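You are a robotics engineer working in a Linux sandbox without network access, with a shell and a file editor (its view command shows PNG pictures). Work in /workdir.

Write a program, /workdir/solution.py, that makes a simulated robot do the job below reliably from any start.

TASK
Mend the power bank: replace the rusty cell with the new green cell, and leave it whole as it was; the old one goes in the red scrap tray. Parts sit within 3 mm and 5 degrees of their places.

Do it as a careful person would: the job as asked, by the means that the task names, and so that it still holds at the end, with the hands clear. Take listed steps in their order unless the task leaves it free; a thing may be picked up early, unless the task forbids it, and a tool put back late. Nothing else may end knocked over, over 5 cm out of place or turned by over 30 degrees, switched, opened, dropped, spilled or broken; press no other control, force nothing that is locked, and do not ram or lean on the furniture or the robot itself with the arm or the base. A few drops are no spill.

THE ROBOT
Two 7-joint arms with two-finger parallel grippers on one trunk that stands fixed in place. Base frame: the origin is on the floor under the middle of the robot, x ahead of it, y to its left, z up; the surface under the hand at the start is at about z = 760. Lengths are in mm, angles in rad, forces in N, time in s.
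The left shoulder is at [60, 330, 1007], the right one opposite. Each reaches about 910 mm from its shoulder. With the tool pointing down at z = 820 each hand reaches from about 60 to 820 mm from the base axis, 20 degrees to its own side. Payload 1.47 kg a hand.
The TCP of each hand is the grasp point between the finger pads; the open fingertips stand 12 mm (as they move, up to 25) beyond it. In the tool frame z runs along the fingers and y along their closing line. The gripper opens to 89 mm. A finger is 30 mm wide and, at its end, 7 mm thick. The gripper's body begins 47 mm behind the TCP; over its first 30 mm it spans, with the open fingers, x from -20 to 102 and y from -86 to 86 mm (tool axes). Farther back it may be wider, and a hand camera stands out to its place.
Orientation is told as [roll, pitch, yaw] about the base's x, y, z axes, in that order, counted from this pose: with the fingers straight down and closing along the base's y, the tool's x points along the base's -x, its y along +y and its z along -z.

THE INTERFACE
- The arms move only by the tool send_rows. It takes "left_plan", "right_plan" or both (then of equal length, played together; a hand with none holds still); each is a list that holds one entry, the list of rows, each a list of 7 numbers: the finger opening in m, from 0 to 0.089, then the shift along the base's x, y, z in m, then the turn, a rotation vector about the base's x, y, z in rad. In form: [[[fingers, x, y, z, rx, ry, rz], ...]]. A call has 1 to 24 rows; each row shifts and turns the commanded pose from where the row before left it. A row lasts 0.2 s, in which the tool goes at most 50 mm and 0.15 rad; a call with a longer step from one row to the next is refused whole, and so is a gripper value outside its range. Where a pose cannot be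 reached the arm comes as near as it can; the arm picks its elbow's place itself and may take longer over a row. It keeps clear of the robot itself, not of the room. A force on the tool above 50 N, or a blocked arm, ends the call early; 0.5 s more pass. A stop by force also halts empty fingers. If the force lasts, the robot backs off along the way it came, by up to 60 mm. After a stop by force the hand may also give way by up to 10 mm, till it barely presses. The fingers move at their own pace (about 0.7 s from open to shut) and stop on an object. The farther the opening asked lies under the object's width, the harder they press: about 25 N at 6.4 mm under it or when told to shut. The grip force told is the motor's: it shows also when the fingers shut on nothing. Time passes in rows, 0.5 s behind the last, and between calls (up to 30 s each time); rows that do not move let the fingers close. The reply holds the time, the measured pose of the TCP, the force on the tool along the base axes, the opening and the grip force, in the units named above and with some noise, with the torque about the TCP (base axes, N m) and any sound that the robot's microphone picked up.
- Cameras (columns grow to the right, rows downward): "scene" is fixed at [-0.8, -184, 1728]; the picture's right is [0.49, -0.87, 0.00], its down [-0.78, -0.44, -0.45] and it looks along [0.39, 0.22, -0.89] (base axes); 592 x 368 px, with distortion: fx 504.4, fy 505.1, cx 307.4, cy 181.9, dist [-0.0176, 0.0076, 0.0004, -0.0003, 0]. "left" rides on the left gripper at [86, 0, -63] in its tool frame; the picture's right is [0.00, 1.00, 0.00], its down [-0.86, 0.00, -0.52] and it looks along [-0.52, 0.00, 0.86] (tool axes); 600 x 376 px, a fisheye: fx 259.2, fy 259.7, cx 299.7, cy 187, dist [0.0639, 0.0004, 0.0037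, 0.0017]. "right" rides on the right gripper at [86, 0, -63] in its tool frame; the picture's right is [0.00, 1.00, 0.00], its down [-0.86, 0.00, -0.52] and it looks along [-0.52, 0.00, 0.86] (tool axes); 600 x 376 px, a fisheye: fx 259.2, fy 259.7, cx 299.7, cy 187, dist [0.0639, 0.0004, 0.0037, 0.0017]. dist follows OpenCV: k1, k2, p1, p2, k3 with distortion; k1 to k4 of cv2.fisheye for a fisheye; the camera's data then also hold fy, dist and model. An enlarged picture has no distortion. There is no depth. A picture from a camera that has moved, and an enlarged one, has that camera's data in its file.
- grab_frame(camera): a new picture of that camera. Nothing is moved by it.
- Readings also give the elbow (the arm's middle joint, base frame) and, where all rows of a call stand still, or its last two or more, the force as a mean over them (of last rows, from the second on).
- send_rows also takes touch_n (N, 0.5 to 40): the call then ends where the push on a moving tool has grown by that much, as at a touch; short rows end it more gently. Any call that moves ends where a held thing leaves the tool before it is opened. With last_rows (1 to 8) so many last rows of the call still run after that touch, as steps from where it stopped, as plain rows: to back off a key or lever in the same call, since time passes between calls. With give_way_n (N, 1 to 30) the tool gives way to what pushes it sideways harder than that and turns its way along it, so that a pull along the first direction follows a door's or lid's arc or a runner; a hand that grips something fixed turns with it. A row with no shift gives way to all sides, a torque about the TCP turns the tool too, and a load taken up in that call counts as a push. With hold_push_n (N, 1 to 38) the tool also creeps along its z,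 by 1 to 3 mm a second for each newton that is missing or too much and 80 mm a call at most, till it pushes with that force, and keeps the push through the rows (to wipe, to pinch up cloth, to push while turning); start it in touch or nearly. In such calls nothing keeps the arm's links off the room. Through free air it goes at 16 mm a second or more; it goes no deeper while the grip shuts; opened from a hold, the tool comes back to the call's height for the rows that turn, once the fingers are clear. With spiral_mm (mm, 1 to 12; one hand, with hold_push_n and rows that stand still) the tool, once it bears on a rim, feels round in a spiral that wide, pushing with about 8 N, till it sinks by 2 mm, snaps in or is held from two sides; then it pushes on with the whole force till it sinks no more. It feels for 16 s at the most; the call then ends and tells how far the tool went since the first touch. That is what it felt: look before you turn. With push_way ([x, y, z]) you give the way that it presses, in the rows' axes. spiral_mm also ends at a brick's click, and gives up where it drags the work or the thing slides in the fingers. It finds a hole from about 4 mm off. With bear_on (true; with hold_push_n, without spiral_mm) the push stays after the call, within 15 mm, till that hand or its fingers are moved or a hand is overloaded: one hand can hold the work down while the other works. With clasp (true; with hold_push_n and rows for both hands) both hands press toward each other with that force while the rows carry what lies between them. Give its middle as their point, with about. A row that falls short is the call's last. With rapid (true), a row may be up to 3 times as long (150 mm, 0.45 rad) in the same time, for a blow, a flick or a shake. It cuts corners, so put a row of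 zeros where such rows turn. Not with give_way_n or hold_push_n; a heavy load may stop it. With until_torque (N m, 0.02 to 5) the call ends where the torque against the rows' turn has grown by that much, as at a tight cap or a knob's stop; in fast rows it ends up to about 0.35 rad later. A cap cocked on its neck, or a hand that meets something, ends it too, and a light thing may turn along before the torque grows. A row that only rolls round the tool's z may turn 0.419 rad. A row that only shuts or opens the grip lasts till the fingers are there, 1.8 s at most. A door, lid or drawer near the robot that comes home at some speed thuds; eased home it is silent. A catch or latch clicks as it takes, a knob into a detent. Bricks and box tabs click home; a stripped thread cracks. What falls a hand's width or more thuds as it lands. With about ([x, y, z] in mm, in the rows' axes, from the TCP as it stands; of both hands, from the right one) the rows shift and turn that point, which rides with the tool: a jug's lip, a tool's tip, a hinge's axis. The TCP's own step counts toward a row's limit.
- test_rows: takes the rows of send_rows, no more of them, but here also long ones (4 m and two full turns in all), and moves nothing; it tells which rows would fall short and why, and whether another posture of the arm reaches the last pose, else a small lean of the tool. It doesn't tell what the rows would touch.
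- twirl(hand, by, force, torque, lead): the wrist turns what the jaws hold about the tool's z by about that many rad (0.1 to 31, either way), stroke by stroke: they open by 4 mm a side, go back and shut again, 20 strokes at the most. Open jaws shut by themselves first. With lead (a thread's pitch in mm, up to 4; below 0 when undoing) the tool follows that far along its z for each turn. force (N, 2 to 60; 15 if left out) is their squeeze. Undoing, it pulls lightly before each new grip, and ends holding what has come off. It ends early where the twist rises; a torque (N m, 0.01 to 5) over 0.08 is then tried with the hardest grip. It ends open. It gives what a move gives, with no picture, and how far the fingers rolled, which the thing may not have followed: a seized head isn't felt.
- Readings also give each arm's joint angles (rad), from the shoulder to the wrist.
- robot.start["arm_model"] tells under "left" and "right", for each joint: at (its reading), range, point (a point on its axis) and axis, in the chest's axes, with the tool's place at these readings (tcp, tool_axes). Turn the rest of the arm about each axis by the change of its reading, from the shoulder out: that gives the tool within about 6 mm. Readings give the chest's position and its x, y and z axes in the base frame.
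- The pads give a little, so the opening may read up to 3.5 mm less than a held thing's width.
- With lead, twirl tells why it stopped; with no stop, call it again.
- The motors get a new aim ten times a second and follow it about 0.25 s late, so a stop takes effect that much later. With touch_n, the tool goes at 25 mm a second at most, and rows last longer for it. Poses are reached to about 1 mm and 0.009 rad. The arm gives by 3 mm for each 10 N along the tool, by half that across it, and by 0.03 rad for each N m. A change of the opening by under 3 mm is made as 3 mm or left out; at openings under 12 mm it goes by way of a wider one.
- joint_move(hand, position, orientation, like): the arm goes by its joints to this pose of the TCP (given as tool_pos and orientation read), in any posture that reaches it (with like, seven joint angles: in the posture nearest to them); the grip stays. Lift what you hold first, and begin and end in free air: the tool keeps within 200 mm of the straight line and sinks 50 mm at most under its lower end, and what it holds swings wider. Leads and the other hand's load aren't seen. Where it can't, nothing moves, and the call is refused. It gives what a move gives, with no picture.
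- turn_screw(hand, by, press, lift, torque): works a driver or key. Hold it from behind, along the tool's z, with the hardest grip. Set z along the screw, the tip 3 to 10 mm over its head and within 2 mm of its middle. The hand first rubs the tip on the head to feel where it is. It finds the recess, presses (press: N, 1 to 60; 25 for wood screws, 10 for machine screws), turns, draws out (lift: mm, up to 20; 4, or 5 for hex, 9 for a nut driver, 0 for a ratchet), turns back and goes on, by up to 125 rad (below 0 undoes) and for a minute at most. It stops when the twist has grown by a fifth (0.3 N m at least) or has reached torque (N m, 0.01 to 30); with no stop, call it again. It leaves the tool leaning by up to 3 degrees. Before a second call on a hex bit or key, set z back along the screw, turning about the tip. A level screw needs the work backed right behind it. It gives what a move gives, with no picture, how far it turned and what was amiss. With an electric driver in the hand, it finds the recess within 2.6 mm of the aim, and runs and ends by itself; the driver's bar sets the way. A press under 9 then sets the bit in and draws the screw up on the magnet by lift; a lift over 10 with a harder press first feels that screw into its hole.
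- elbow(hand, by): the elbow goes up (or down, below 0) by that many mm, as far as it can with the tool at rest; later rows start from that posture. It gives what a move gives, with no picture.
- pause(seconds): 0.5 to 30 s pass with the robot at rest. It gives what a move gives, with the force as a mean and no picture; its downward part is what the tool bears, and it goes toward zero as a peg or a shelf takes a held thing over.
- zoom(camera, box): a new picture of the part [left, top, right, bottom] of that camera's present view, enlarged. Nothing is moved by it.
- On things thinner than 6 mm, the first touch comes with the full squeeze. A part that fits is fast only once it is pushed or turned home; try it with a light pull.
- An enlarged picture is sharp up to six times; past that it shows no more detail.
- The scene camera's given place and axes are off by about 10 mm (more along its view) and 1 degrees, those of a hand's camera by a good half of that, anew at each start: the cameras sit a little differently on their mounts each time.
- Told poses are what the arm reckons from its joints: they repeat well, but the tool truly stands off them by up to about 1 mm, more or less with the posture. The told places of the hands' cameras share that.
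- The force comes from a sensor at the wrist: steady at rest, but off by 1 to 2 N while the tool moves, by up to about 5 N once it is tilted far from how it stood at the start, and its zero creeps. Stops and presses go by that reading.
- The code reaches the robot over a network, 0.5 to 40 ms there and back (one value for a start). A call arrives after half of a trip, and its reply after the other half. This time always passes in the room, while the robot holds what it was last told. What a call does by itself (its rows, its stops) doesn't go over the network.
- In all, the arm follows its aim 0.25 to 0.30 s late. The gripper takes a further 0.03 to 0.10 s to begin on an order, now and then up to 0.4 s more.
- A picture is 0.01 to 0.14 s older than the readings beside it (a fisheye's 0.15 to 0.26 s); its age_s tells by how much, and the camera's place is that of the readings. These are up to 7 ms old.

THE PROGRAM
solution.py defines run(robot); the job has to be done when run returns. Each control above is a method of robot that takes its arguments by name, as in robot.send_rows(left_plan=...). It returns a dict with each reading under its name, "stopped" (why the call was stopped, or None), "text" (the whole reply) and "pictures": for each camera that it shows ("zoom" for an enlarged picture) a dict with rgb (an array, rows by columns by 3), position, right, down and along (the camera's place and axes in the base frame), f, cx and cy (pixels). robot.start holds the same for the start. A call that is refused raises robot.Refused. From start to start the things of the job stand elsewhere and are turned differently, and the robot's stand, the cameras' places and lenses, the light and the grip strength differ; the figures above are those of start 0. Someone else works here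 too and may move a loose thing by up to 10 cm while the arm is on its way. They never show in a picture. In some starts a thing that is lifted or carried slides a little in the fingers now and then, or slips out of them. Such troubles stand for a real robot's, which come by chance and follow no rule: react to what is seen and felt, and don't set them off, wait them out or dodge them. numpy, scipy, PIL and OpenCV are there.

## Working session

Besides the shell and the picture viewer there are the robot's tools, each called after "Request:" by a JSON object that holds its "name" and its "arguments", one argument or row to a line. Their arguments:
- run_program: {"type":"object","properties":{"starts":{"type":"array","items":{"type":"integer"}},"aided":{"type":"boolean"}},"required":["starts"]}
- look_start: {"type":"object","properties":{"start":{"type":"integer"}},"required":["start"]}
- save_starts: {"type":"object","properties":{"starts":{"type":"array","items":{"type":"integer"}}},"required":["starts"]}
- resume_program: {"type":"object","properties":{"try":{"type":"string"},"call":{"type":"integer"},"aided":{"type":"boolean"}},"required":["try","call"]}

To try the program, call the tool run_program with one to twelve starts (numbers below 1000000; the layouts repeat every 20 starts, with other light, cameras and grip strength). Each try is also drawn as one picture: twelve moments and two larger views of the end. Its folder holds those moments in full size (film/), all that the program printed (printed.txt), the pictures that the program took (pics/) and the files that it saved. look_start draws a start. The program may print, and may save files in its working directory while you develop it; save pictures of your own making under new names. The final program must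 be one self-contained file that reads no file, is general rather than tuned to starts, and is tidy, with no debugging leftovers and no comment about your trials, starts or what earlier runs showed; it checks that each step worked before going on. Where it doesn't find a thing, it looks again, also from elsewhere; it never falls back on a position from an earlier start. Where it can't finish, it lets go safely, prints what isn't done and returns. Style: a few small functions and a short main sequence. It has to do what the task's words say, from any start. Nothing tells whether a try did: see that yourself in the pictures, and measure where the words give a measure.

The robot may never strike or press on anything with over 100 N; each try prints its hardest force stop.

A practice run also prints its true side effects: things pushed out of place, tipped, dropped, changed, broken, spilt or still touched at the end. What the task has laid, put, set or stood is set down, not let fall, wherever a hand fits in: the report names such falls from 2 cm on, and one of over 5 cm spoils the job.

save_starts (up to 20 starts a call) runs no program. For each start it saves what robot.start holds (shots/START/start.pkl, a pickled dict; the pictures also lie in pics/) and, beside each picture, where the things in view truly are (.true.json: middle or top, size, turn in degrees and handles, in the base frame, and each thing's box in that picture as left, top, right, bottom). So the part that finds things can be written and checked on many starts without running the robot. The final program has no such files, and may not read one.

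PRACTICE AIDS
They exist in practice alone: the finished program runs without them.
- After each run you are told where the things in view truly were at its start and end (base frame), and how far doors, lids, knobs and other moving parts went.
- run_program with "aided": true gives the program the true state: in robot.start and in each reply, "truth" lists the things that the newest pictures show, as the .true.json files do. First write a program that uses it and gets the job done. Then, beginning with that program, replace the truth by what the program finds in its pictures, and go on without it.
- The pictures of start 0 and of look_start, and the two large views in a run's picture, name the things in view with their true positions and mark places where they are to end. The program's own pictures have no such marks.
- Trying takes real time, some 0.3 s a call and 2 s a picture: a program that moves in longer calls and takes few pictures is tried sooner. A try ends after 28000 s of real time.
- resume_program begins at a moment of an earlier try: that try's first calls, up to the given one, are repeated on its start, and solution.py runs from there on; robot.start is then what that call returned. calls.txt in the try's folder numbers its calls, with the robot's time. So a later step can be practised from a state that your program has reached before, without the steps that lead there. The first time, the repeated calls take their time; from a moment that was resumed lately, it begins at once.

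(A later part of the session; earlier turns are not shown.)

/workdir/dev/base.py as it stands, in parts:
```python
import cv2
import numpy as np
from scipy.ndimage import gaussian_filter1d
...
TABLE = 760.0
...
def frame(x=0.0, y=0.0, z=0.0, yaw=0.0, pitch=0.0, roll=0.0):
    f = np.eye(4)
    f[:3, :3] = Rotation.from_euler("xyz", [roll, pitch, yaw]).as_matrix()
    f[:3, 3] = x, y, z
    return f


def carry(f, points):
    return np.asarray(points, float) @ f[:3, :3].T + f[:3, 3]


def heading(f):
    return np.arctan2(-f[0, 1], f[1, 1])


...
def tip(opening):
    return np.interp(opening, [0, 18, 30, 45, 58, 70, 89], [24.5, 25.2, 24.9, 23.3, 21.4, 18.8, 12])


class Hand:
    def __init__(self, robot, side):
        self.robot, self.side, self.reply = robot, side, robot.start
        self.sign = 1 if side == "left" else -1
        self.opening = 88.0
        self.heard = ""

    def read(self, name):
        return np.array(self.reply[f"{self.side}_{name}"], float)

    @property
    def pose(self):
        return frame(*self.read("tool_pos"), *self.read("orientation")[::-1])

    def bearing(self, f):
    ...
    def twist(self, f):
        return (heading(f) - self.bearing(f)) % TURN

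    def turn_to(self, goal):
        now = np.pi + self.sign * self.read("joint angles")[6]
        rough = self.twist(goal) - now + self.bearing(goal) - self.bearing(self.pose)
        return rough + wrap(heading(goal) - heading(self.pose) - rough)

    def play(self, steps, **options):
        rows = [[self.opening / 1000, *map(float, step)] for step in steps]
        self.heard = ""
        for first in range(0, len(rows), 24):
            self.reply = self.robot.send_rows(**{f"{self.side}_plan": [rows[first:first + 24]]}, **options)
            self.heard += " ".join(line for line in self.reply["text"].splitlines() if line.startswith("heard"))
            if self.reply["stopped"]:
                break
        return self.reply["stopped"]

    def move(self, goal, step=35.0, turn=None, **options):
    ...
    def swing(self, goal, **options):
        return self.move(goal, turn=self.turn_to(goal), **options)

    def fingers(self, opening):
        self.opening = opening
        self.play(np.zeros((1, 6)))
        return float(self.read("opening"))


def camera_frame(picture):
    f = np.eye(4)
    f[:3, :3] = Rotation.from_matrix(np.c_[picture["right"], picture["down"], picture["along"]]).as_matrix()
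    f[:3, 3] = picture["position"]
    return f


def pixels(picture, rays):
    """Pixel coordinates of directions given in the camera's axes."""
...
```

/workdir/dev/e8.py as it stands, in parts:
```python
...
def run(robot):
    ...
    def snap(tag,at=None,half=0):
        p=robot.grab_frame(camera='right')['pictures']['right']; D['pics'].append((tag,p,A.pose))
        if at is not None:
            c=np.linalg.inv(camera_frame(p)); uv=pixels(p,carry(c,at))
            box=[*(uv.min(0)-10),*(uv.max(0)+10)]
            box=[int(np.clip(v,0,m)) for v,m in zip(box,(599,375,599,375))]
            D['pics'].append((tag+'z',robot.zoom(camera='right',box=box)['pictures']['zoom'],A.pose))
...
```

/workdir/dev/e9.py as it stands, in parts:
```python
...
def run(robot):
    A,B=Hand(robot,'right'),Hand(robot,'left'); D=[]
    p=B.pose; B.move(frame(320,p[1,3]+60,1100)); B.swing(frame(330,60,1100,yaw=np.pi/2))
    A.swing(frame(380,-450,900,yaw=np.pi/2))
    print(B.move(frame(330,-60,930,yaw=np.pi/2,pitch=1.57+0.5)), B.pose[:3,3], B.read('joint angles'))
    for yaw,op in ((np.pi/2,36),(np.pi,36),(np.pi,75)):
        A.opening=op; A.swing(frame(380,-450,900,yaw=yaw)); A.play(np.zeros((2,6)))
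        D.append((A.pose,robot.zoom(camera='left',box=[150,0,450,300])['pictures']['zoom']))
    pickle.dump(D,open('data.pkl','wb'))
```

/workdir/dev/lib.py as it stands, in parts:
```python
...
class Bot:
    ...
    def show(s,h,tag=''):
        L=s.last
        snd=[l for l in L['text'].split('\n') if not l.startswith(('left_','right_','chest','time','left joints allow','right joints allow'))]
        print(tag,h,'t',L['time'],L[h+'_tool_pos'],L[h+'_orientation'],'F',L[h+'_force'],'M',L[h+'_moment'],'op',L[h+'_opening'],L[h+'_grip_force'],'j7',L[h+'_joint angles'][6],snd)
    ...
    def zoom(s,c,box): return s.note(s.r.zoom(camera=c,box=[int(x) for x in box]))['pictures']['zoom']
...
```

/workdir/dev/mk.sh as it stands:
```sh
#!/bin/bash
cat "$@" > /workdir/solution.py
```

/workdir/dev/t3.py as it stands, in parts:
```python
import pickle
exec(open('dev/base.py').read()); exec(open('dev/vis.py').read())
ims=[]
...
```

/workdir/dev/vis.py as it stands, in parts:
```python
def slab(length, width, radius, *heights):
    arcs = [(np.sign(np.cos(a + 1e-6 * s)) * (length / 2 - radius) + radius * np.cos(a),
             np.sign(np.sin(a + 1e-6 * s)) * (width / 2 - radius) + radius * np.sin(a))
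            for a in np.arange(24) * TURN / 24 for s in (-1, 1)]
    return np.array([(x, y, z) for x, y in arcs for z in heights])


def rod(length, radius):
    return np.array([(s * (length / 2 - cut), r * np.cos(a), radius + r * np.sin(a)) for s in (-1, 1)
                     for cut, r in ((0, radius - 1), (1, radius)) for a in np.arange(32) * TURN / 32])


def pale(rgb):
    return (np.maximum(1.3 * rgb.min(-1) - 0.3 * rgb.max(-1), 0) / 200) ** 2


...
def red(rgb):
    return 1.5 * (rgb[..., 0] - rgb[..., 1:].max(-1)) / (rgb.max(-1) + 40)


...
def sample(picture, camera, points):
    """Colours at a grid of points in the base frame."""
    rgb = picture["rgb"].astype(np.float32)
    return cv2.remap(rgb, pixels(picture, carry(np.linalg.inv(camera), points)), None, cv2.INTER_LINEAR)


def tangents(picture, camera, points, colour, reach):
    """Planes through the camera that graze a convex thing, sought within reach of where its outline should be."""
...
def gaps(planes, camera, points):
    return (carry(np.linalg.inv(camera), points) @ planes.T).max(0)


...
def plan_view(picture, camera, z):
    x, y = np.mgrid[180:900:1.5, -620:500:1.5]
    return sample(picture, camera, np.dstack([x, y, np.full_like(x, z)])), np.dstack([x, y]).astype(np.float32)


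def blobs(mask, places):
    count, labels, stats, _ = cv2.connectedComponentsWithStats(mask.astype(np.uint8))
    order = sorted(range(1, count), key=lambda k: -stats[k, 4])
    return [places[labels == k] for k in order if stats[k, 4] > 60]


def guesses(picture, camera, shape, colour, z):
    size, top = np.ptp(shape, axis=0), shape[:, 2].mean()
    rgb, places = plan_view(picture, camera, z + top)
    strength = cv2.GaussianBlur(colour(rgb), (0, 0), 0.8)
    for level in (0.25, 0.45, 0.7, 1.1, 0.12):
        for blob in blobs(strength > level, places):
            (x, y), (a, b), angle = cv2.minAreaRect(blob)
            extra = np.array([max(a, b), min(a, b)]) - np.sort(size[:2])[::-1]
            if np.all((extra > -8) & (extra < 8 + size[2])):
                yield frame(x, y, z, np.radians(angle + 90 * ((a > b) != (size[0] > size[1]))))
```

View /workdir/pics/m.png

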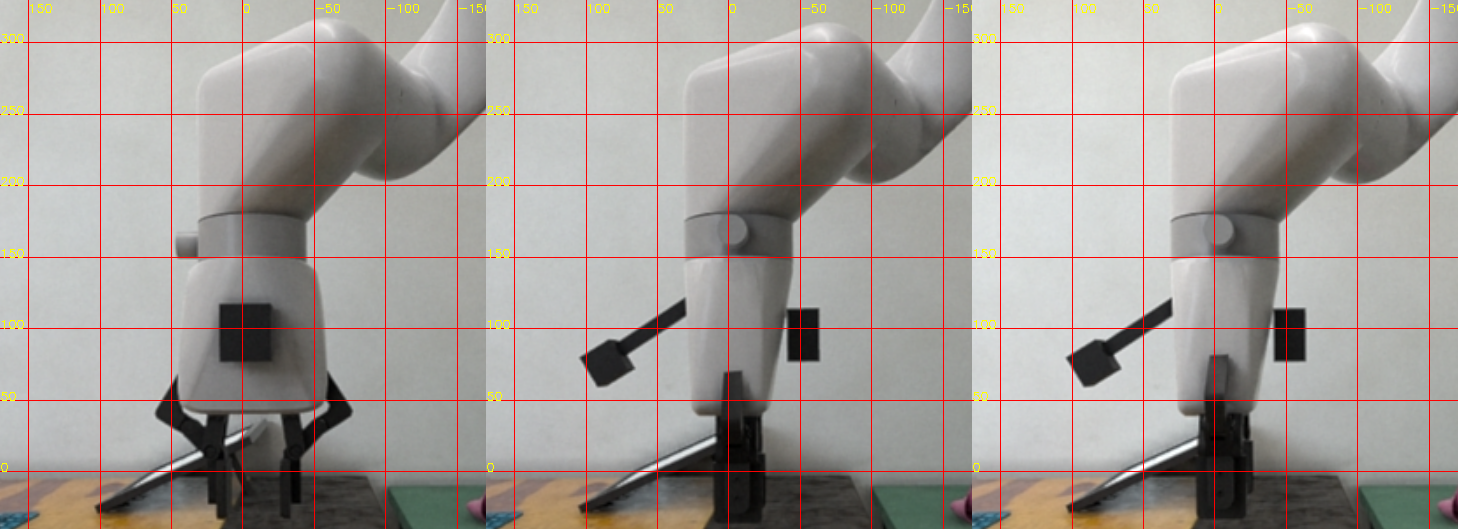

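```bash
cd /workdir
python3 - <<'E'
import re
b=open('dev/base.py').read()
b=b.replace("import cv2\n","from collections import namedtuple\n\nimport cv2\n",1)
b=b.replace('''class Hand:
    def __init__(self, robot, side):
        self.robot, self.side, self.reply = robot, side, robot.start
        self.sign = 1 if side == "left" else -1
        self.opening = 88.0
        self.heard = ""
''','''def apart(a, b):
    return np.linalg.norm(a[:2, 3] - b[:2, 3])


class Unfinished(Exception):
    pass


class Slipped(Exception):
    pass


class Hand:
    def __init__(self, robot, side):
        self.robot, self.side, self.reply = robot, side, robot.start
        self.sign = 1 if side == "left" else -1
        self.opening, self.load, self.heard = 88.0, None, ""
''')
b=b.replace('''            if self.reply["stopped"]:
                break
''','''            if self.load and self.read("opening") < self.load.width - 5:
                name, self.load = self.load.name, None
                raise Slipped(f"the {name} slipped out of the fingers")
            if self.reply["stopped"]:
                break
''')
b=b.replace('''    def fingers(self, opening):
        self.opening = opening
        self.play(np.zeros((1, 6)))
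        return float(self.read("opening"))
''','''    def settle(self, goal):
        for _ in range(3):
            self.play(np.zeros((2, 6)))
            if np.linalg.norm(self.pose[:3, 3] - goal[:3, 3]) < 0.35:
                return
            self.move(goal)

    def open(self, opening):
        self.opening, self.load = opening, None
        self.play(np.zeros((1, 6)))

    def grip(self, part):
        self.open(0)
        self.load = part if abs(self.read("opening") - part.width) < 2.5 else None
        return self.load is not None
''')
open('dev/base.py','w').write(b)
v=open('dev/vis.py').read()
i=v.index('def guesses')
v=v[:i]+'''def guesses(picture, camera, part, z):
    """Rough poses of the patches that have about a part's colour and size."""
    size = np.ptp(part.outline, axis=0)
    rgb, places = plan_view(picture, camera, z + part.outline[:, 2].mean())
    strength = cv2.GaussianBlur(part.tint(rgb), (0, 0), 0.8)
    for level in (0.25, 0.45, 0.7, 1.1, 0.12):
        for blob in blobs(strength > level, places):
            (x, y), (a, b), angle = cv2.minAreaRect(blob)
            extra = np.array([max(a, b), min(a, b)]) - np.sort(size[:2])[::-1]
            if np.all((extra > [-18, -9]) & (extra < 10 + size[2])):
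                yield frame(x, y, z, np.radians(angle + 90 * ((a > b) != (size[0] > size[1]))))
'''
open('dev/vis.py','w').write(v)
E
cat > dev/job.py <<'E'


Part = namedtuple("Part", "name outline colour tint width tips")
BANK = Part("power bank", slab(111.2, 57.2, 5.6, 31), pale, pale, 58, 13.5)
LID = Part("lid", slab(111.2, 57.2, 5.6, 21), pale, pale, 58, 3.5)
CASE = Part("case", slab(112, 58, 6, 0, 10), blue, blue, 58, 2)
CLIP = Part("clip", slab(12, 49, 2, 6), pale, pale, 49, 0.8)
NEW_CELL = Part("new cell", rod(64.5, 9.1), green_or_red, green, 18, 6.5)
OLD_CELL = Part("rusty cell", rod(64.5, 9.1), red, red, 18, 7.8)
TRAY = Part("scrap tray", slab(130, 85, 10, 24), red, red, 85, 0)

FLIP = frame(yaw=np.pi)
LID_SEAT = frame(z=10)
CLIP_SEATS = frame(6, 0, 21.5), frame(-36, 0, 21.5)
CELL_SEATS = frame(-15, 14.5, 2.6), frame(-15, -14.5, 2.6)
HAND_SHAPE = [(x, side * y, z) for side in (-1, 1) for x, y, z in [
    (-112, 18, 58), (-112, 18, 95), (-60, 18, 100), (58, 18, 82), (15, 45, -25), (-15, 45, -25), (15, 72, 45),
    (-15, 72, 45), *[(x, y, z) for x, y in ((-40, 16), (-20, 40), (20, 40), (40, 16)) for z in (100, 160, 220, 280)]]]
LOOKOUTS = [(330, -140, 0.0), (400, -330, 5.6), (300, 20, 0.0), (330, -200, 1.57)]
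CARRY = 45.0


def grasp(part):
    return frame(z=part.tips + tip(part.width))


def corners(part, pose, margin=6):
    low, high = part.outline.min(0) - margin, part.outline.max(0) + margin
    return carry(pose, [(x, y, z) for x in (low[0], high[0]) for y in (low[1], high[1]) for z in (low[2], high[2])])


def upright(pose, z=TABLE):
    return frame(*pose[:2, 3], z, heading(pose))


class Job:
    def __init__(self, robot):
        self.robot, self.right, self.left = robot, Hand(robot, "right"), Hand(robot, "left")
        self.lens = robot.start["pictures"]["right"]
        self.mount = np.linalg.inv(self.right.pose) @ camera_frame(self.lens)
        self.mount[:3, 3] = -86, 0, 63
        self.leaflet = None
        self.bench = None

    # Seeing

    def view(self, points=None):
        """A picture from the right hand, enlarged round the points if there are any, and the camera's pose."""
        self.right.play(np.zeros((2, 6)))
        camera = self.right.pose @ self.mount
        if points is None:
            return self.robot.grab_frame(camera="right")["pictures"]["right"], camera
        at = pixels(self.lens, carry(np.linalg.inv(camera), points))
        box = np.clip([*at.min(0) - 6, *at.max(0) + 6], [0, 0, 40, 40], [559, 335, 599, 375])
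        return self.robot.zoom(camera="right", box=[int(v) for v in box])["pictures"]["zoom"], camera

    def measure(self, part, pose, free=(0, 1, 3), shot=None):
        """The part's exact pose if it lies within some millimetres of the given one."""
        shot = shot or self.view(corners(part, pose))
        tries = [fit(*shot, part.outline, part.colour, pose, free, reaches) for reaches in ((3, 2, 1.5), (8, 4, 1.5))]
        pose, score = max(tries, key=lambda t: t[1])
        return pose if score > 0.55 else None

    def spot(self, part, shot):
        found = [fit(*shot, part.outline, part.colour, guess) for guess in guesses(*shot, part, TABLE)]
        return [pose for pose, score in found if score > 0.7 and not self.printed(pose, shot[1])]

    def printed(self, pose, camera):
        """Whether the leaflet stands between the camera and a place."""
        return self.leaflet is not None and self.room(np.linspace(camera[:3, 3], pose[:3, 3], 80)) < 0

    def find(self, part, near=None, avoid=()):
        """Looks for a part from where the hand is, then from high above."""
        for lookout in [None, *LOOKOUTS]:
            if lookout:
                self.travel(frame(*lookout[:2], 1100, lookout[2]))
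            found = [p for p in self.spot(part, self.view()) if all(apart(p, q) > 45 for q in avoid)]
            if found:
                return found[0] if near is None else min(found, key=lambda p: apart(p, near))
        raise Unfinished(f"the {part.name} is nowhere to be seen")

    def find_leaflet(self, shot, tray):
        rgb, places = plan_view(*shot, TABLE)
        sheet = blobs((pale(rgb) > 0.22) & (places[..., 0] > tray[0, 3]), places)[0]
        foot = np.median([sheet[sheet[:, 1] == y, 0].min() for y in np.unique(sheet[:, 1])])
        self.leaflet = foot, sheet[sheet[:, 0] < foot + 30, 1].min()

    def calibrate(self, bank):
        """Finds how the camera sits on the hand from several views of the lid. Returns the bank's pose."""
        views = []
        for x, y, z, yaw in ((-90, -60, 200, 1.57), (70, -30, 200, 1.57), (0, -10, 100, 1.57), (-10, -30, 110, 3.14),
                             (0, -20, 100, 4.71)):
            goal = frame(bank[0, 3] + x, bank[1, 3] + y, TABLE + 31 + z, yaw)
            while self.clearance(goal) < 20:
                goal = frame(y=-10) @ goal
            self.travel(goal)
            picture, camera = self.view(corners(BANK, bank, 20))
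            pose, score = fit(picture, camera, BANK.outline, pale, bank, (0, 1, 2, 3), (16, 10, 5, 2))
            if score < 0.5:
                return None
            views.append((self.right.pose @ self.mount, tangents(picture, camera, carry(pose, BANK.outline), pale, 2)))

        def unpack(v):
            return frame(*v[:3], *v[3:6] / 100), bank @ frame(v[6], v[7], 0, v[8] / 50)

        def misfit(v):
            shift, pose = unpack(v)
            return np.concatenate([gaps(planes, camera @ shift, carry(pose, BANK.outline)) for camera, planes in views])

        values = np.zeros(9)
        for scale in (5, 1, 0.3):
            values = least_squares(misfit, values, loss="cauchy", f_scale=scale).x
        self.misfit = np.median(np.abs(misfit(values))), values
        if np.median(np.abs(misfit(values))) > 0.5:
            return None
        self.mount = self.mount @ unpack(values)[0]
        return unpack(values)[1]

    # Moving

    def room(self, points):
        """Least distance of points from the leaning leaflet and from what stands behind it."""
        (x, y, z), (foot, edge) = np.transpose(points), self.leaflet
        off_face = 0.89 * (x - foot - 0.5 * (z - TABLE))
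        board = np.max([edge - y, np.abs(off_face - 8) - 8, z - TABLE - 270], 0)
        behind = np.max([edge - 15 - y, foot + 190 - x, z - TABLE - 80], 0)
        return np.minimum(board, behind).min()

    def clearance(self, *poses):
        return min(self.room(carry(pose, HAND_SHAPE)) for pose in poses) if self.leaflet else np.inf

    def go(self, goal, **options):
        problem = self.right.swing(goal, **options)
        if problem:
            raise Unfinished(problem)

    def travel(self, goal):
        """Rises, goes over to the goal (by way of the clear bench if the leaflet is near) and sinks onto it."""
        start, load = self.right.pose, self.right.load
        height = max(start[2, 3], goal[2, 3], TABLE + CARRY + (grasp(load)[2, 3] if load else 30))
        start, above = [frame(z=height - pose[2, 3]) @ pose for pose in (start, goal)]
        turn = self.right.turn_to(goal)
        way = [frame(*start[:3, 3] * (1 - t) + above[:3, 3] * t, heading(start) + turn * t)
               for t in np.linspace(0, 1, 30)]
        stops = [start, above, goal]
        if self.clearance(*way) < min(20, self.clearance(start, above) - 3):
            clear = frame(self.leaflet[0] - 70, self.leaflet[1] - 170, height)
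            stops[1:1] = clear @ frame(yaw=heading(start)), clear @ frame(yaw=heading(goal))
        for stop in stops:
            if np.abs(stop - self.right.pose).max() > 1.5 or abs(self.right.turn_to(stop)) > 0.02:
                self.go(stop)

    def facing(self, pose, hold):
        """The pose or its half turn, whichever lets the hand take the hold better."""
        def ease(candidate):
            hand = candidate @ hold
            wrist = np.pi - abs(self.right.twist(hand) - np.pi)
            return wrist > 0.6, min(self.clearance(hand, frame(z=40) @ hand), 25), -abs(self.right.turn_to(hand))
        return max((pose, pose @ FLIP), key=ease)

    def feel(self, goal, force=2.0):
        """Creeps to the goal. Returns how far short of it the hand met something."""
        self.right.move(goal, step=3, touch_n=force)
        return (np.linalg.inv(goal) @ self.right.pose)[2, 3]

    # Handling

    def follow(self, part, pose, hold, avoid=()):
        """Hovers over a part on the table, wherever it has got to, and returns its measured pose."""
        for _ in range(6):
            pose = self.facing(pose, hold)
            self.travel(pose @ hold @ frame(z=42))
            seen = self.measure(part, pose)
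            if seen is not None and apart(seen, pose) < 6:
                return seen
            pose = self.find(part, pose, avoid) if seen is None else seen
        raise Unfinished(f"the {part.name} could not be made out")

    def take(self, part, pose, avoid=()):
        """Grips a part that lies on the table and returns where it lay."""
        for _ in range(4):
            self.right.open(part.width + 16)
            pose = self.follow(part, pose, grasp(part), avoid)
            if self.feel(pose @ grasp(part), 3) < 2.5 and self.right.grip(part):
                return pose
            self.right.open(part.width + 16)
        raise Unfinished(f"the {part.name} could not be gripped")

    def held(self, part):
        """The hand's pose in the frame of the part that it holds."""
        pose = self.measure(part, self.right.pose @ np.linalg.inv(grasp(part)), (0, 1, 2, 3))
        return grasp(part) if pose is None else np.linalg.inv(pose) @ self.right.pose

    def set_down(self, part, hand, hold, floor=TABLE):
        """Lowers the load until it touches. Returns how far above the floor that was."""
        bottom = carry(hand @ np.linalg.inv(hold), part.outline * [1, 1, 0])[:, 2].min()
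        self.travel(frame(z=floor + 8 - bottom) @ hand)
        return self.feel(frame(z=floor - 6 - bottom) @ hand) - 6

    def release(self, part, extra=12):
        self.right.open(part.width + extra)
        self.right.move(self.right.pose @ frame(z=36))

    def put(self, part, pose, hold):
        self.set_down(part, pose @ hold, hold)
        pose = upright(self.right.pose @ np.linalg.inv(hold))
        self.release(part)
        return pose

    def pull(self, part, seat, hold):
        """Grips a snapped-on part in its seat and draws it off."""
        self.right.open(part.width + 12)
        self.right.move(seat @ hold @ frame(z=12))
        self.feel(seat @ hold, 3)
        if not self.right.grip(part):
            raise Unfinished(f"the {part.name} could not be gripped")
        self.draw_off(part)

    def draw_off(self, part):
        self.right.move(self.right.pose @ frame(z=14), step=1.5)
        self.right.move(self.right.pose @ frame(z=18))

    # The steps

    def survey(self):
        self.left.move(frame(320, self.left.pose[1, 3] + 60, 1100))
        self.left.swing(frame(280, 480, 1100, np.pi / 2))
        self.go(frame(330, -200, 1100, -0.3))
        self.go(frame(*LOOKOUTS[0][:2], 1100))
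        picture, hand = self.view()[0], self.right.pose
        self.tray = self.find(TRAY)
        self.find_leaflet((picture, hand @ self.mount), self.tray)
        self.cell = self.find(NEW_CELL)
        for _ in range(3):
            self.home = self.calibrate(self.find(BANK))
            if self.home is not None:
                break
        else:
            raise Unfinished("the hand camera could not be calibrated")
        self.find_leaflet((picture, hand @ self.mount), self.tray)
        x, y = self.leaflet[0] - 70, self.leaflet[1] - 240
        if abs(self.cell[0, 3] - x) < 150:
            y = min(y, self.cell[1, 3] - 190)
        self.bench = frame(x, y, TABLE, np.pi / 2)

    def open_bank(self):
        self.home = self.take(BANK, self.home)
        tilted = frame(z=42) @ self.bench @ frame(pitch=-0.45)
        self.travel(tilted @ grasp(BANK))
        hold = self.held(BANK)
        vice = self.right.pose @ np.linalg.inv(hold) @ frame(14, 0, -7.5, pitch=np.pi / 2)
        self.left.opening = 76
        self.left.swing(frame(*self.bench[:2, 3] + [0, 230], 1100, np.pi / 2))
        self.left.move(vice @ frame(z=100))
        self.left.move(vice @ frame(z=70))
        self.left.move(vice, step=5, touch_n=4)
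        if not self.left.grip(CASE):
            raise Unfinished("the case could not be held")
        case = self.right.pose @ np.linalg.inv(hold)
        self.draw_off(LID)
        self.lid = self.put(LID, self.bench @ frame(-160), hold @ frame(z=-10))
        self.travel(case @ frame(-10, 0, 85))
        shot = self.view(corners(BANK, case @ frame(z=-5)))
        ways = [[self.measure(CLIP, way @ seat, shot=shot) for seat in CLIP_SEATS] for way in (case, case @ FLIP)]
        way = int(any(seat is None for seat in ways[0]))
        self.clips = []
        for k, seat in enumerate(ways[way]):
            seat = seat @ FLIP if way else seat
            self.travel(seat @ grasp(CLIP) @ frame(z=30))
            self.pull(CLIP, seat, grasp(CLIP) @ frame(z=-2))
            self.clips.append(self.put(CLIP, self.bench @ frame(-120 - 60 * k, -95), grasp(CLIP) @ frame(z=-2)))
        hold = frame(-30) @ grasp(CASE)
        self.right.opening = 74
        self.travel(case @ hold @ frame(z=35))
        self.feel(case @ hold, 3)
        if not self.right.grip(CASE):
            raise Unfinished("the case could not be handed over")
        self.left.open(76)
        self.left.move(vice @ frame(z=100))
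        self.case = self.put(CASE, self.bench, hold) @ (FLIP if way else np.eye(4))
        self.left.move(frame(*self.bench[:2, 3] + [0, 230], 1100, np.pi / 2))
        self.left.swing(frame(280, 480, 1100, np.pi / 2))
E
cat > dev/log.py <<'E'


import pickle, traceback
np.set_printoptions(precision=1, suppress=True, linewidth=200)
TRUTH = {}
SHOTS = []
def brief(v):
    if isinstance(v, np.ndarray) and v.shape == (4, 4):
        return f"({v[0,3]:.1f} {v[1,3]:.1f} {v[2,3]:.1f} y{np.degrees(heading(v)):.1f} p{np.degrees(np.arcsin(-v[2,0])):.1f})"
    if isinstance(v, Part): return v.name
    if isinstance(v, (float, np.floating)): return f"{v:.1f}"
    if isinstance(v, (list, tuple)): return "[" + " ".join(brief(x) for x in v) + "]"
    if isinstance(v, dict): return "pic"
    return str(v)[:90]
LOG = open("log.txt", "w")
CALLS = [0]
def say(*a): print(f"#{CALLS[0]}", *a, file=LOG, flush=True)
DEPTH = [0]
def traced(cls, name, after=lambda s: ""):
    f = getattr(cls, name)
    def g(self, *a, **k):
        DEPTH[0] += 1
        try:
            r = f(self, *a, **k)
        except Exception as e:
            say(" " * DEPTH[0] + name, brief(a), "RAISED", repr(e)[:150]); raise
        finally:
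            DEPTH[0] -= 1
        say(" " * DEPTH[0] + name, brief(a), "->", brief(r), after(self))
        return r
    setattr(cls, name, g)
def state(h): return f"{h.side[0]}{brief(h.pose)} F{h.read('force')} op{h.read('opening')} {h.heard}"
class Spy:
    def __init__(s, robot): s.r = robot; s.start = robot.start; s.Refused = robot.Refused
    def __getattr__(s, n):
        def f(**k):
            r = getattr(s.r, n)(**k); CALLS[0] += 1
            if r.get("truth") and r.get("pictures"):
                say("      truth", "; ".join(f"{t['name'][-9:]} {t['centre']} {t['yaw']:.0f}/{t.get('tilt')}".replace(".0", "").replace(",", "") for t in r["truth"]
                    if "centre" in t and any(w in t["name"] for w in ("bank", "green", "rusty", "clip"))))
            extra = [l for l in r["text"].split("\n") if l and not l.startswith(("left_", "right_", "chest", "time", "left joints allow", "right joints allow", "picture")) and "as much as was asked" not in l]
            if extra and n not in ("zoom", "grab_frame"): say("      reply", r["time"], str(extra)[:260])
            return r
        return f
for n in ("measure", "find", "spot", "held", "follow", "take", "put", "set_down"): traced(Job, n)
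traced(Job, "calibrate", lambda s: str(getattr(s, "misfit", "")))
traced(Job, "find_leaflet", lambda s: brief(s.leaflet))
for n in ("feel", "travel", "draw_off"): traced(Job, n, lambda s: state(s.right))
traced(Hand, "grip", state)
_fit = fit
def fit(picture, camera, shape, colour, pose, free=(0, 1, 3), reaches=(8, 4, 2)):
    r = _fit(picture, camera, shape, colour, pose, free, reaches)
    if picture["rgb"].shape[0] == 600: say("        fit", brief(r[0]), f"{r[1]:.2f}")
    return r
_view = Job.view
def view(self, points=None):
    r = _view(self, points); SHOTS.append((CALLS[0], {k: v for k, v in r[0].items() if k != "rgb"}, r[1], self.right.pose)); return r
Job.view = view
_run = run
def run(robot):
    try:
        _run(Spy(robot))
    except Exception:
        print(traceback.format_exc()[-500:])
    pickle.dump(SHOTS, open("shots.pkl", "wb"))
E
cat > dev/m1.py <<'E'


def run(robot):
    job = Job(robot)
    job.survey()
    job.open_bank()
    for way in (job.case, job.case @ FLIP):
        job.travel(way @ frame(0,0,80)); job.measure(CASE, job.case)
        job.travel(way @ frame(70,0,80)); job.measure(CASE, job.case)
E
dev/mk.sh dev/base.py dev/vis.py dev/job.py dev/m1.py dev/log.py
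cat > dev/t4.py <<'E'
import glob,pickle,sys,time
exec(open('dev/base.py').read()); exec(open('dev/vis.py').read()); exec(open('dev/job.py').read())
for f in sorted(glob.glob('runs/01[12]*/data.pkl')):
    D=pickle.load(open(f,'rb')); p=D['pics'][0][1]; cam=camera_frame(p); print(f[5:17],end=' ')
    j=Job.__new__(Job); j.leaflet=None; j.find_leaflet((p,cam),frame(*D['T']['red scrap tray']['centre']))
    for n,part in {'power bank lid':BANK,'green cell':NEW_CELL,'red scrap tray':TRAY}.items():
        c=D['T'][n]; R=set()
        for g in guesses(p,cam,part,760):
            q,s=fit(p,cam,part.outline,part.colour,g)
            if not j.printed(q,cam): R.add((round(float(s),1),int(np.linalg.norm(q[:2,3]-c['centre'][:2]))))
        print(n[-4:],sorted(R)[::-1],end=' ')
    print()
E
python3 dev/t4.py
```

```text
011_start0/d  lid [(1.0, 12), (1.0, 11), (0.3, 637)] cell [(0.8, 9), (0.8, 8), (0.8, 4)] tray [(0.8, 17)] 
011_start4/d  lid [(1.0, 6)] cell [(0.5, 9), (0.4, 9)] tray [(0.7, 3)] 
011_start9/d  lid [(1.0, 10)] cell [(0.9, 11), (0.7, 11)] tray [(0.8, 10)] 
012_start21/  lid [(1.0, 5), (0.6, 234)] cell [(0.9, 3), (0.0, 607)] tray [] 
012_start23/  lid [(1.0, 9)] cell [(0.8, 17)] tray [(0.9, 1)] 
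012_start25/  lid [(1.0, 3)] cell [(0.9, 3), (0.8, 9), (0.7, 9)] tray [(0.6, 6)] 
012_start28/  lid [(1.0, 10), (1.0, 8)] cell [(1.0, 4)] tray [(0.7, 6)] 
012_start31/  lid [(1.0, 4)] cell [(1.0, 2)] tray [(0.7, 12)] 
012_start34/  lid [(1.0, 3), (0.4, 156)] cell [(1.0, 4), (0.9, 4)] tray [(0.7, 2)] 
012_start35/  lid [(1.0, 2), (0.4, 618)] cell [(0.9, 8)] tray [(0.6, 2)] 
012_start37/  lid [(1.0, 3)] cell [(1.0, 2), (0.9, 2)] tray [(0.7, 3)] 
012_start38/  lid [(1.0, 6)] cell [(1.0, 11), (0.8, 22), (0.6, 22)] tray [(0.7, 17)] 
```

```bash
cd /workdir && cat > dev/t5.py <<'E'
import glob,pickle,sys,time
exec(open('dev/base.py').read()); exec(open('dev/vis.py').read()); exec(open('dev/job.py').read())
DD=[pickle.load(open(f,'rb')) for f in sorted(glob.glob('runs/01[12]*/data.pkl'))]
for L,W,r,ins in [(130,85,10,0),(130,85,8,0),(130,85,8,3),(130,85,8,6),(128,83,8,3),(132,87,8,3),(130,85,12,3),(130,85,8,9)]:
    S=np.r_[slab(L,W,r,24),slab(L-2*ins,W-2*ins,r,0)]; R=[]
    for D in DD:
        p=D['pics'][0][1]; c=D['T']['red scrap tray']
        R.append(fit(p,camera_frame(p),S,red,frame(*c['centre'][:2],760,np.radians(c['yaw'])),reaches=(20,8,4,2))[1])
    print(L,W,r,ins,np.round(R,2),np.mean(R).round(2))
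ims=[]
for D in DD:
    p=D['pics'][0][1]; c=D['T']['red scrap tray']['centre']
    x,y=np.mgrid[-90:90:1.,-110:110:1.]
    rgb=sample(p,camera_frame(p),np.dstack([x+c[0],y+c[1],0*x+784]))
    ims.append(np.vstack([rgb,np.clip(red(rgb)*200,0,255)[...,None].repeat(3,2)]).astype(np.uint8))
cv2.imwrite('pics/m.png',np.vstack([np.hstack(ims[:6]),np.hstack(ims[6:])])[...,::-1])
E
python3 dev/t5.py
```

```text
130 85 10 0 [0.92 0.86 0.99 1.   0.98 0.98 0.8  1.   0.92 0.96 0.99 0.99] 0.95
130 85 8 0 [0.99 0.85 0.98 1.   0.99 0.98 0.79 1.   0.93 0.96 0.99 0.99] 0.95
130 85 8 3 [0.98 0.98 0.96 1.   0.98 0.94 0.98 0.97 0.91 0.95 0.94 1.  ] 0.96
130 85 8 6 [0.96 0.92 0.84 0.98 0.97 0.83 0.92 0.9  0.7  0.79 0.82 0.92] 0.88
128 83 8 3 [0.82 0.99 0.89 0.91 0.91 0.86 0.96 0.91 0.81 0.86 0.74 0.94] 0.88
132 87 8 3 [0.99 0.98 1.   1.   1.   0.98 0.96 0.96 0.98 0.98 0.98 1.  ] 0.98
130 85 12 3 [0.97 0.98 0.96 0.98 0.98 0.92 0.98 0.95 0.92 0.92 0.86 0.99] 0.95
130 85 8 9 [0.69 0.88 0.95 0.94 0.79 0.71 0.78 0.71 0.69 0.76 0.69 0.86] 0.79
```

View /workdir/pics/m.png

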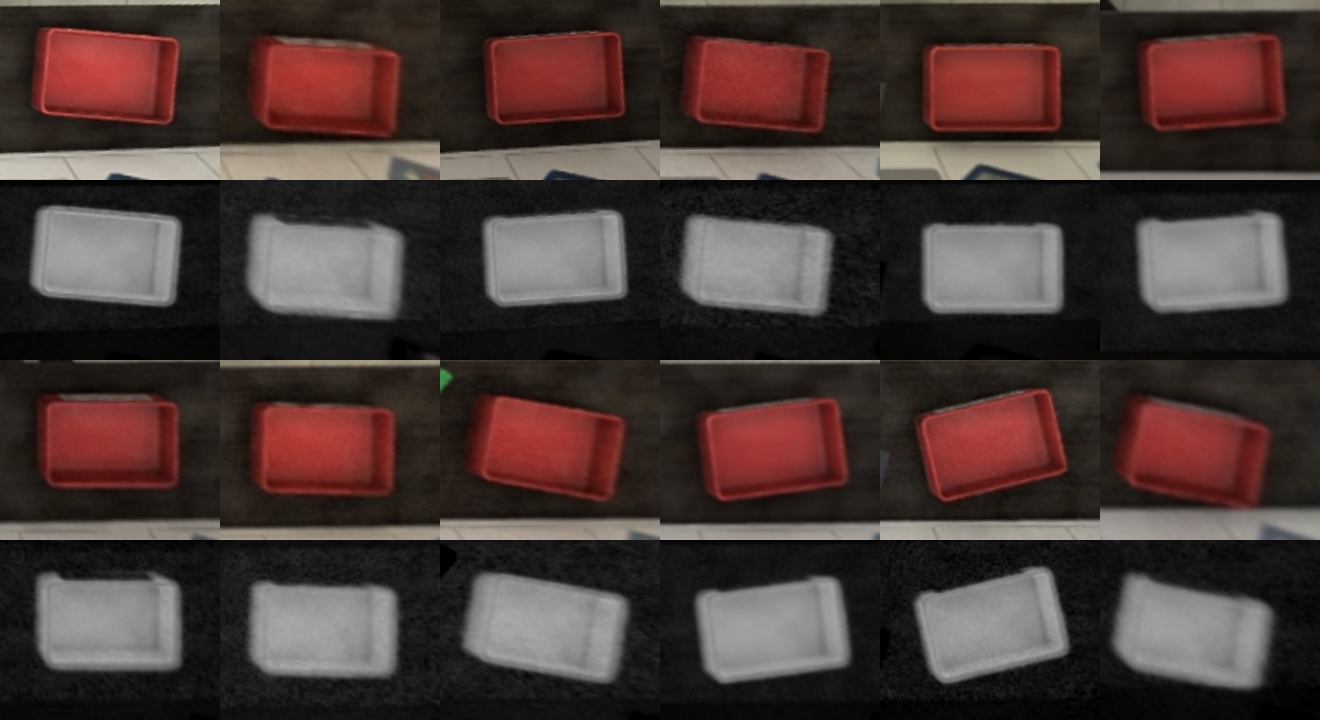

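```bash
cd /workdir && sed -i 's/slab(130, 85, 10, 24)/slab(130, 85, 9, 2, 24)/; s/if score > 0.7 and not self.printed/if score > (0.7 if part.colour is pale else 0.4) and not self.printed/' dev/job.py && python3 dev/t4.py | cut -c1-150 | awk '{print $NF, $(NF-1)}' | tr '\n' ' '; dev/mk.sh dev/base.py dev/vis.py dev/job.py dev/m1.py dev/log.py
```

```text
14)] (0.9, 5)] (0.9, 13)] (1.0, 5)] [(1.0, 6)] [(1.0, 9)] (0.9, 5)] (0.9, 3)] [(1.0, 6)] [(1.0, 9)] (1.0, 7)] [(1.0, 13)] (1.0, 
```

Request:
{"name": "run_program", "arguments": {
  "starts": [2],
  "aided": true
}}

```text
start 2: the program ran to its end; ended at 150 s after 114 calls; force stops 0; side effects: none; picture: runs/014_start2/film.png
truly, at the start (base frame, mm): power bank case middle [462.0, -157.0, 773.0], turned -93.0 degrees; green cell middle [572.0, -263.0, 769.0], turned -76.0 degrees; power bank lid middle [462.0, -157.0, 780.0], turned -93.0 degrees; red scrap tray top [414.0, 172.0, 764.0], turned -78.0 degrees; cell rest middle [457.0, -8.0, 766.0], turned -98.0 degrees; red scrap tray middle [414.0, 172.0, 772.0], turned -78.0 degrees; leaflet middle [604.0, 190.0, 893.0], turned -90.0 degrees; suction cup middle [750.0, -160.0, 781.0], turned 90.0 degrees
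truly, at the end (base frame, mm): power bank case middle [440.0, -453.0, 773.0], turned 90.0 degrees; green cell middle [572.0, -263.0, 769.0], turned -76.0 degrees; green cell middle [426.0, -469.0, 772.0], turned 90.0 degrees; cell clip middle [535.0, -631.0, 763.0], turned 90.0 degrees; cell clip middle [534.0, -572.0, 763.0], turned 90.0 degrees; power bank lid middle [440.0, -611.0, 770.0], turned 90.0 degrees; rusty cell middle [455.0, -469.0, 772.0], turned 90.0 degrees; red scrap tray top [414.0, 172.0, 764.0], turned -78.0 degrees
truly, parts that move: screwdriver swivel cap turns from 0 (shut) to 360 (open) degrees: -0 at the start, -0 to -0 on the way, -0 at the end
```

```bash
cd /workdir && cat runs/014_start2/printed.txt; grep -v "travel" runs/014_start2/log.txt | cut -c1-230
```

```text
#6       truth bank case [462 -157 773] -93/0; reen cell [572 -263 769] -76/36;  bank lid [462 -157 780] -93/0
#8       truth bank case [462 -157 773] -93/0; reen cell [572 -263 769] -76/36;  bank lid [462 -157 780] -93/0
#8  spot [scrap tray [pic (244.9 -139.8 1163.3 y-89.9 p0.2)]] -> [(411.1 169.7 760.0 y102.1 p-0.0) (410.6 169.5 760.0 y102.2 p-0.0) (411.1 169.7 760.0 y102.7 p-0.0) (410.6 169.5 760.0 y102.7 p-0.0)] 
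#8 find [scrap tray] -> (411.1 169.7 760.0 y102.1 p-0.0) 
#8 find_leaflet [[pic (244.9 -139.8 1163.3 y-89.9 p0.2)] (411.1 169.7 760.0 y102.1 p-0.0)] -> None [505.5 -21.5]
#10       truth bank case [462 -157 773] -93/0; reen cell [572 -263 769] -76/36;  bank lid [462 -157 780] -93/0
#10  spot [new cell [pic (244.9 -139.8 1163.3 y-89.9 p0.2)]] -> [(563.8 -261.2 760.0 y105.2 p-0.0) (563.9 -261.2 760.0 y105.5 p-0.0) (565.2 -267.3 760.0 y104.4 p-0.0)] 
#10 find [new cell] -> (563.8 -261.2 760.0 y105.2 p-0.0) 
#12       truth bank case [462 -157 773] -93/0; reen cell [572 -263 769] -76/36;  bank lid [462 -157 780] -93/0
#12  spot [power bank [pic (244.9 -139.8 1163.3 y-89.9 p0.2)]] -> [(456.2 -157.1 760.0 y87.8 p-0.0) (456.3 -157.0 760.0 y87.0 p-0.0) (456.2 -157.1 760.0 y87.7 p-0.0) (456.2 -157.1 760.0 y87.7 p-0.0)] 
#12 find [power bank] -> (456.2 -157.1 760.0 y87.8 p-0.0) 
#17       truth bank case [462 -157 773] -93/0; reen cell [572 -263 769] -76/36;  bank lid [462 -157 780] -93/0
#17         fit (462.3 -157.7 755.5 y87.0 p-0.0) 1.00
#20       truth bank case [462 -157 773] -93/0; reen cell [572 -263 769] -76/36;  bank lid [462 -157 780] -93/0
#20         fit (461.9 -157.2 755.7 y87.1 p-0.0) 1.00
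#24       truth bank case [462 -157 773] -93/0; reen cell [572 -263 769] -76/36;  bank lid [462 -157 780] -93/0
#24         fit (461.6 -156.9 755.5 y87.2 p-0.0) 1.00
#28       truth bank case [462 -157 773] -93/0; reen cell [572 -263 769] -76/36;  bank lid [462 -157 780] -93/0
#28         fit (462.6 -156.2 756.6 y87.3 p-0.0) 1.00
#32       truth bank case [462 -157 773] -93/0; reen cell [572 -263 769] -76/36;  bank lid [462 -157 780] -93/0
#32         fit (462.4 -155.4 756.3 y88.6 p-0.0) 0.93
#32 calibrate [(456.2 -157.1 760.0 y87.8 p-0.0)] -> (461.6 -156.2 760.0 y87.6 p-0.0) (np.float64(0.09673823091660352), array([-0.9,  1.8, -3.1, -0.2,  0.5, -0.5,  1. , -5.4, -0.1]))
#32 find_leaflet [[pic (244.8 -140.7 1166.8 y-89.8 p0.0)] (411.1 169.7 760.0 y102.1 p-0.0)] -> None [510.0 -18.5]
#37       truth bank case [462 -157 773] -93/0; reen cell [572 -263 769] -76/36;  bank lid [462 -157 780] -93/0
#37         fit (461.8 -156.3 760.0 y-92.6 p-0.0) 1.00
#37         fit (461.8 -156.3 760.0 y-92.5 p-0.0) 1.00
#37   measure [power bank (461.6 -156.2 760.0 y-92.4 p-0.0)] -> (461.8 -156.3 760.0 y-92.6 p-0.0) 
#37  follow [power bank (461.6 -156.2 760.0 y87.6 p-0.0) (0.0 0.0 34.9 y-0.0 p-0.0) []] -> (461.8 -156.3 760.0 y-92.6 p-0.0) 
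#38  feel [(461.8 -156.3 794.9 y-92.6 p-0.0) 3] -> 0.1 r(462.3 -156.4 795.0 y-92.6 p0.2) F[-0.2 -0.1  0.1] op73.9 
#39  grip [power bank] -> True r(462.4 -156.4 795.2 y-92.6 p-0.3) F[-0.1 -0.2 -0.4] op57.9 
#39 take [power bank (461.6 -156.2 760.0 y87.6 p-0.0)] -> (461.8 -156.3 760.0 y-92.6 p-0.0) 
#45       truth bank case [440 -457 814] 90/26; reen cell [572 -263 769] -76/36;  bank lid [440 -460 820] 90/26
#45         fit (439.6 -451.2 801.7 y90.0 p-25.8) 0.91
#45         fit (439.6 -451.2 801.7 y89.9 p-25.8) 0.91
#45  measure [power bank (440.0 -451.2 802.2 y89.9 p-25.8) [0 1 2 3]] -> (439.6 -451.2 801.7 y90.0 p-25.8) 
#45 held [power bank] -> (0.3 -0.1 35.2 y-0.1 p0.0) 
#46       reply 61.0 ['left hand out of reach, approached as far as the arm can: row 20 (row 20: the arm is stretched; short by 9.0 mm and 0.0 rad)']
#50 grip [case] -> True l(439.9 -435.6 802.2 y90.0 p64.1) F[0.7 0.2 0.2] op58.4 
#51       reply 72.0 ['heard: pop']
#52 draw_off [lid] -> None r(440.3 -480.7 863.8 y89.9 p-25.8) F[ 0.  -0.2 -0.1] op57.9 
#55   feel [(440.2 -610.8 779.2 y89.9 p0.0)] -> 6.7 r(440.7 -610.5 785.9 y89.9 p-0.3) F[ 0.   0.  -0.4] op57.9 
#55  set_down [lid (440.2 -610.8 785.2 y89.9 p0.0) (0.3 -0.2 25.2 y-0.1 p0.0)] -> 0.7 
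#57 put [lid (440.0 -611.2 760.0 y90.0 p-0.0) (0.3 -0.2 25.2 y-0.1 p0.0)] -> (440.5 -610.7 760.0 y89.9 p-0.0) 
#61       truth bank case [440 -457 813] 90/26; reen cell [572 -263 769] -76/36; reen cell [426 -471 805] 90/27; cell clip [439 -495 808] 90/26; cell clip [440 -457 826] 90/26;  bank lid [440 -611 770] 90/0; usty cell [454 -471 80
#61         fit (439.9 -455.2 823.7 y89.9 p-25.8) 1.00
#61         fit (439.8 -455.2 823.7 y90.0 p-25.8) 1.00
#61 measure [clip (439.8 -455.1 823.7 y90.0 p-25.8)] -> (439.9 -455.2 823.7 y89.9 p-25.8) 
#61         fit (439.7 -493.0 805.4 y90.1 p-25.8) 1.00
#61         fit (439.7 -493.0 805.4 y90.1 p-25.8) 1.00
#61 measure [clip (439.6 -492.9 805.4 y90.0 p-25.8)] -> (439.7 -493.0 805.4 y90.1 p-25.8) 
#61         fit (438.8 -463.6 819.6 y-91.2 p25.8) 0.00
#61         fit (439.9 -455.2 823.7 y-90.0 p25.8) 1.00
#61 measure [clip (439.8 -465.9 818.5 y-90.0 p25.8)] -> (439.9 -455.2 823.7 y-90.0 p25.8) 
#61         fit (439.9 -428.1 836.8 y-90.0 p25.8) 0.00
#61         fit (440.9 -435.8 833.0 y-90.0 p25.8) 0.28
#61 measure [clip (439.9 -428.1 836.8 y-90.0 p25.8)] -> None 
#66 feel [(440.0 -464.6 843.0 y89.9 p-25.8) 3] -> 0.3 r(440.1 -464.3 843.5 y90.0 p-25.6) F[ 0.1 -0.2  0.2] op61.1 
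#67 grip [clip] -> True r(440.2 -464.5 843.7 y90.0 p-25.6) F[ 0.2 -0.4  0.4] op48.8 
#68       reply 90.9 ['heard: pop']
#69 draw_off [clip] -> None r(440.1 -478.4 872.5 y90.0 p-25.6) F[ 0.1 -0.5  0. ] op48.8 
#72   feel [(535.0 -571.2 775.5 y90.0 p-0.0)] -> 7.8 r(534.9 -570.8 783.3 y90.0 p-0.0) F[ 0.1 -0.2  0.1] op48.8 
#72  set_down [clip (535.0 -571.2 781.5 y90.0 p-0.0) (0.0 0.0 21.5 y-0.0 p-0.0)] -> 1.8 
#74 put [clip (535.0 -571.2 760.0 y90.0 p-0.0) (0.0 0.0 21.5 y-0.0 p-0.0)] -> (534.9 -570.8 760.0 y90.0 p-0.0) 
#79 feel [(439.9 -502.3 824.8 y90.1 p-25.8) 3] -> -0.3 r(439.7 -501.8 824.7 y90.1 p-25.7) F[ 0.1 -0.5  0.4] op60.8 
#80 grip [clip] -> True r(439.9 -502.6 825.0 y90.1 p-25.7) F[ 0.5 -0.5  0.5] op48.8 
#81       reply 106.7 ['heard: pop']
#82 draw_off [clip] -> None r(439.9 -516.1 853.7 y90.1 p-25.7) F[ 0.2 -0.1  0.2] op48.8 
#85   feel [(535.0 -631.2 775.5 y90.0 p-0.0)] -> 7.8 r(535.1 -630.3 783.3 y90.0 p-0.2) F[-0.1 -0.4  0.6] op48.8 
#85  set_down [clip (535.0 -631.2 781.5 y90.0 p-0.0) (0.0 0.0 21.5 y-0.0 p-0.0)] -> 1.8 
#87 put [clip (535.0 -631.2 760.0 y90.0 p-0.0) (0.0 0.0 21.5 y-0.0 p-0.0)] -> (535.1 -630.2 760.0 y90.0 p-0.0) 
#90 feel [(439.7 -488.4 809.8 y90.0 p-25.8) 3] -> -0.3 r(439.3 -488.0 809.6 y90.0 p-25.6) F[ 0.1 -0.7  0.3] op73.9 
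#91 grip [case] -> True r(439.6 -488.3 810.0 y90.0 p-25.6) F[ 0.5 -0.1  0.5] op57.9 
#97   feel [(440.0 -481.2 777.4 y90.0 p-0.0)] -> 6.8 r(440.3 -481.6 784.2 y90.1 p0.1) F[-0.1 -1.  -0.3] op57.9 
#97  set_down [case (440.0 -481.2 783.4 y90.0 p-0.0) (-30.0 0.0 23.4 y-0.0 p-0.0)] -> 0.8 
#99 put [case (440.0 -451.2 760.0 y90.0 p-0.0) (-30.0 0.0 23.4 y-0.0 p-0.0)] -> (440.1 -451.6 760.0 y90.1 p-0.0) 
#100       reply 131.9 ['left hand out of reach, approached as far as the arm can: row 8 (row 8: the arm is stretched; short by 5.0 mm and 0.017 rad)']
#105       truth bank case [440 -453 773] 90/0; reen cell [572 -263 769] -76/36; reen cell [426 -469 772] 90/10;  bank lid [440 -611 770] 90/0; usty cell [455 -469 772] 90/10
#105         fit (440.1 -451.9 760.0 y90.5 p-0.0) 1.00
#105         fit (440.1 -451.9 760.0 y90.6 p-0.0) 1.00
#105 measure [case (440.1 -451.6 760.0 y90.1 p-0.0)] -> (440.1 -451.9 760.0 y90.5 p-0.0) 
#108       truth bank case [440 -453 773] 90/0; reen cell [572 -263 769] -76/36; reen cell [426 -469 772] 90/10;  bank lid [440 -611 770] 90/0; usty cell [455 -469 772] 90/10
#108         fit (440.2 -451.3 760.0 y90.4 p-0.0) 0.74
#108         fit (440.2 -451.4 760.0 y90.6 p-0.0) 0.73
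#108 measure [case (440.1 -451.6 760.0 y90.1 p-0.0)] -> (440.2 -451.3 760.0 y90.4 p-0.0) 
#111       truth bank case [440 -453 773] 90/0; reen cell [572 -263 769] -76/36; reen cell [426 -469 772] 90/10;  bank lid [440 -611 770] 90/0; usty cell [455 -469 772] 90/10
#111         fit (440.6 -452.9 760.0 y89.8 p-0.0) 0.91
#111         fit (440.7 -452.9 760.0 y90.8 p-0.0) 0.92
#111 measure [case (440.1 -451.6 760.0 y90.1 p-0.0)] -> (440.7 -452.9 760.0 y90.8 p-0.0) 
#114       truth bank case [440 -453 773] 90/0; reen cell [572 -263 769] -76/36; reen cell [426 -469 772] 90/10;  bank lid [440 -611 770] 90/0; usty cell [455 -469 772] 90/10
#114         fit (440.5 -453.2 760.0 y90.2 p-0.0) 0.75
#114         fit (440.5 -453.2 760.0 y90.6 p-0.0) 0.74
#114 measure [case (440.1 -451.6 760.0 y90.1 p-0.0)] -> (440.5 -453.2 760.0 y90.2 p-0.0) 
```

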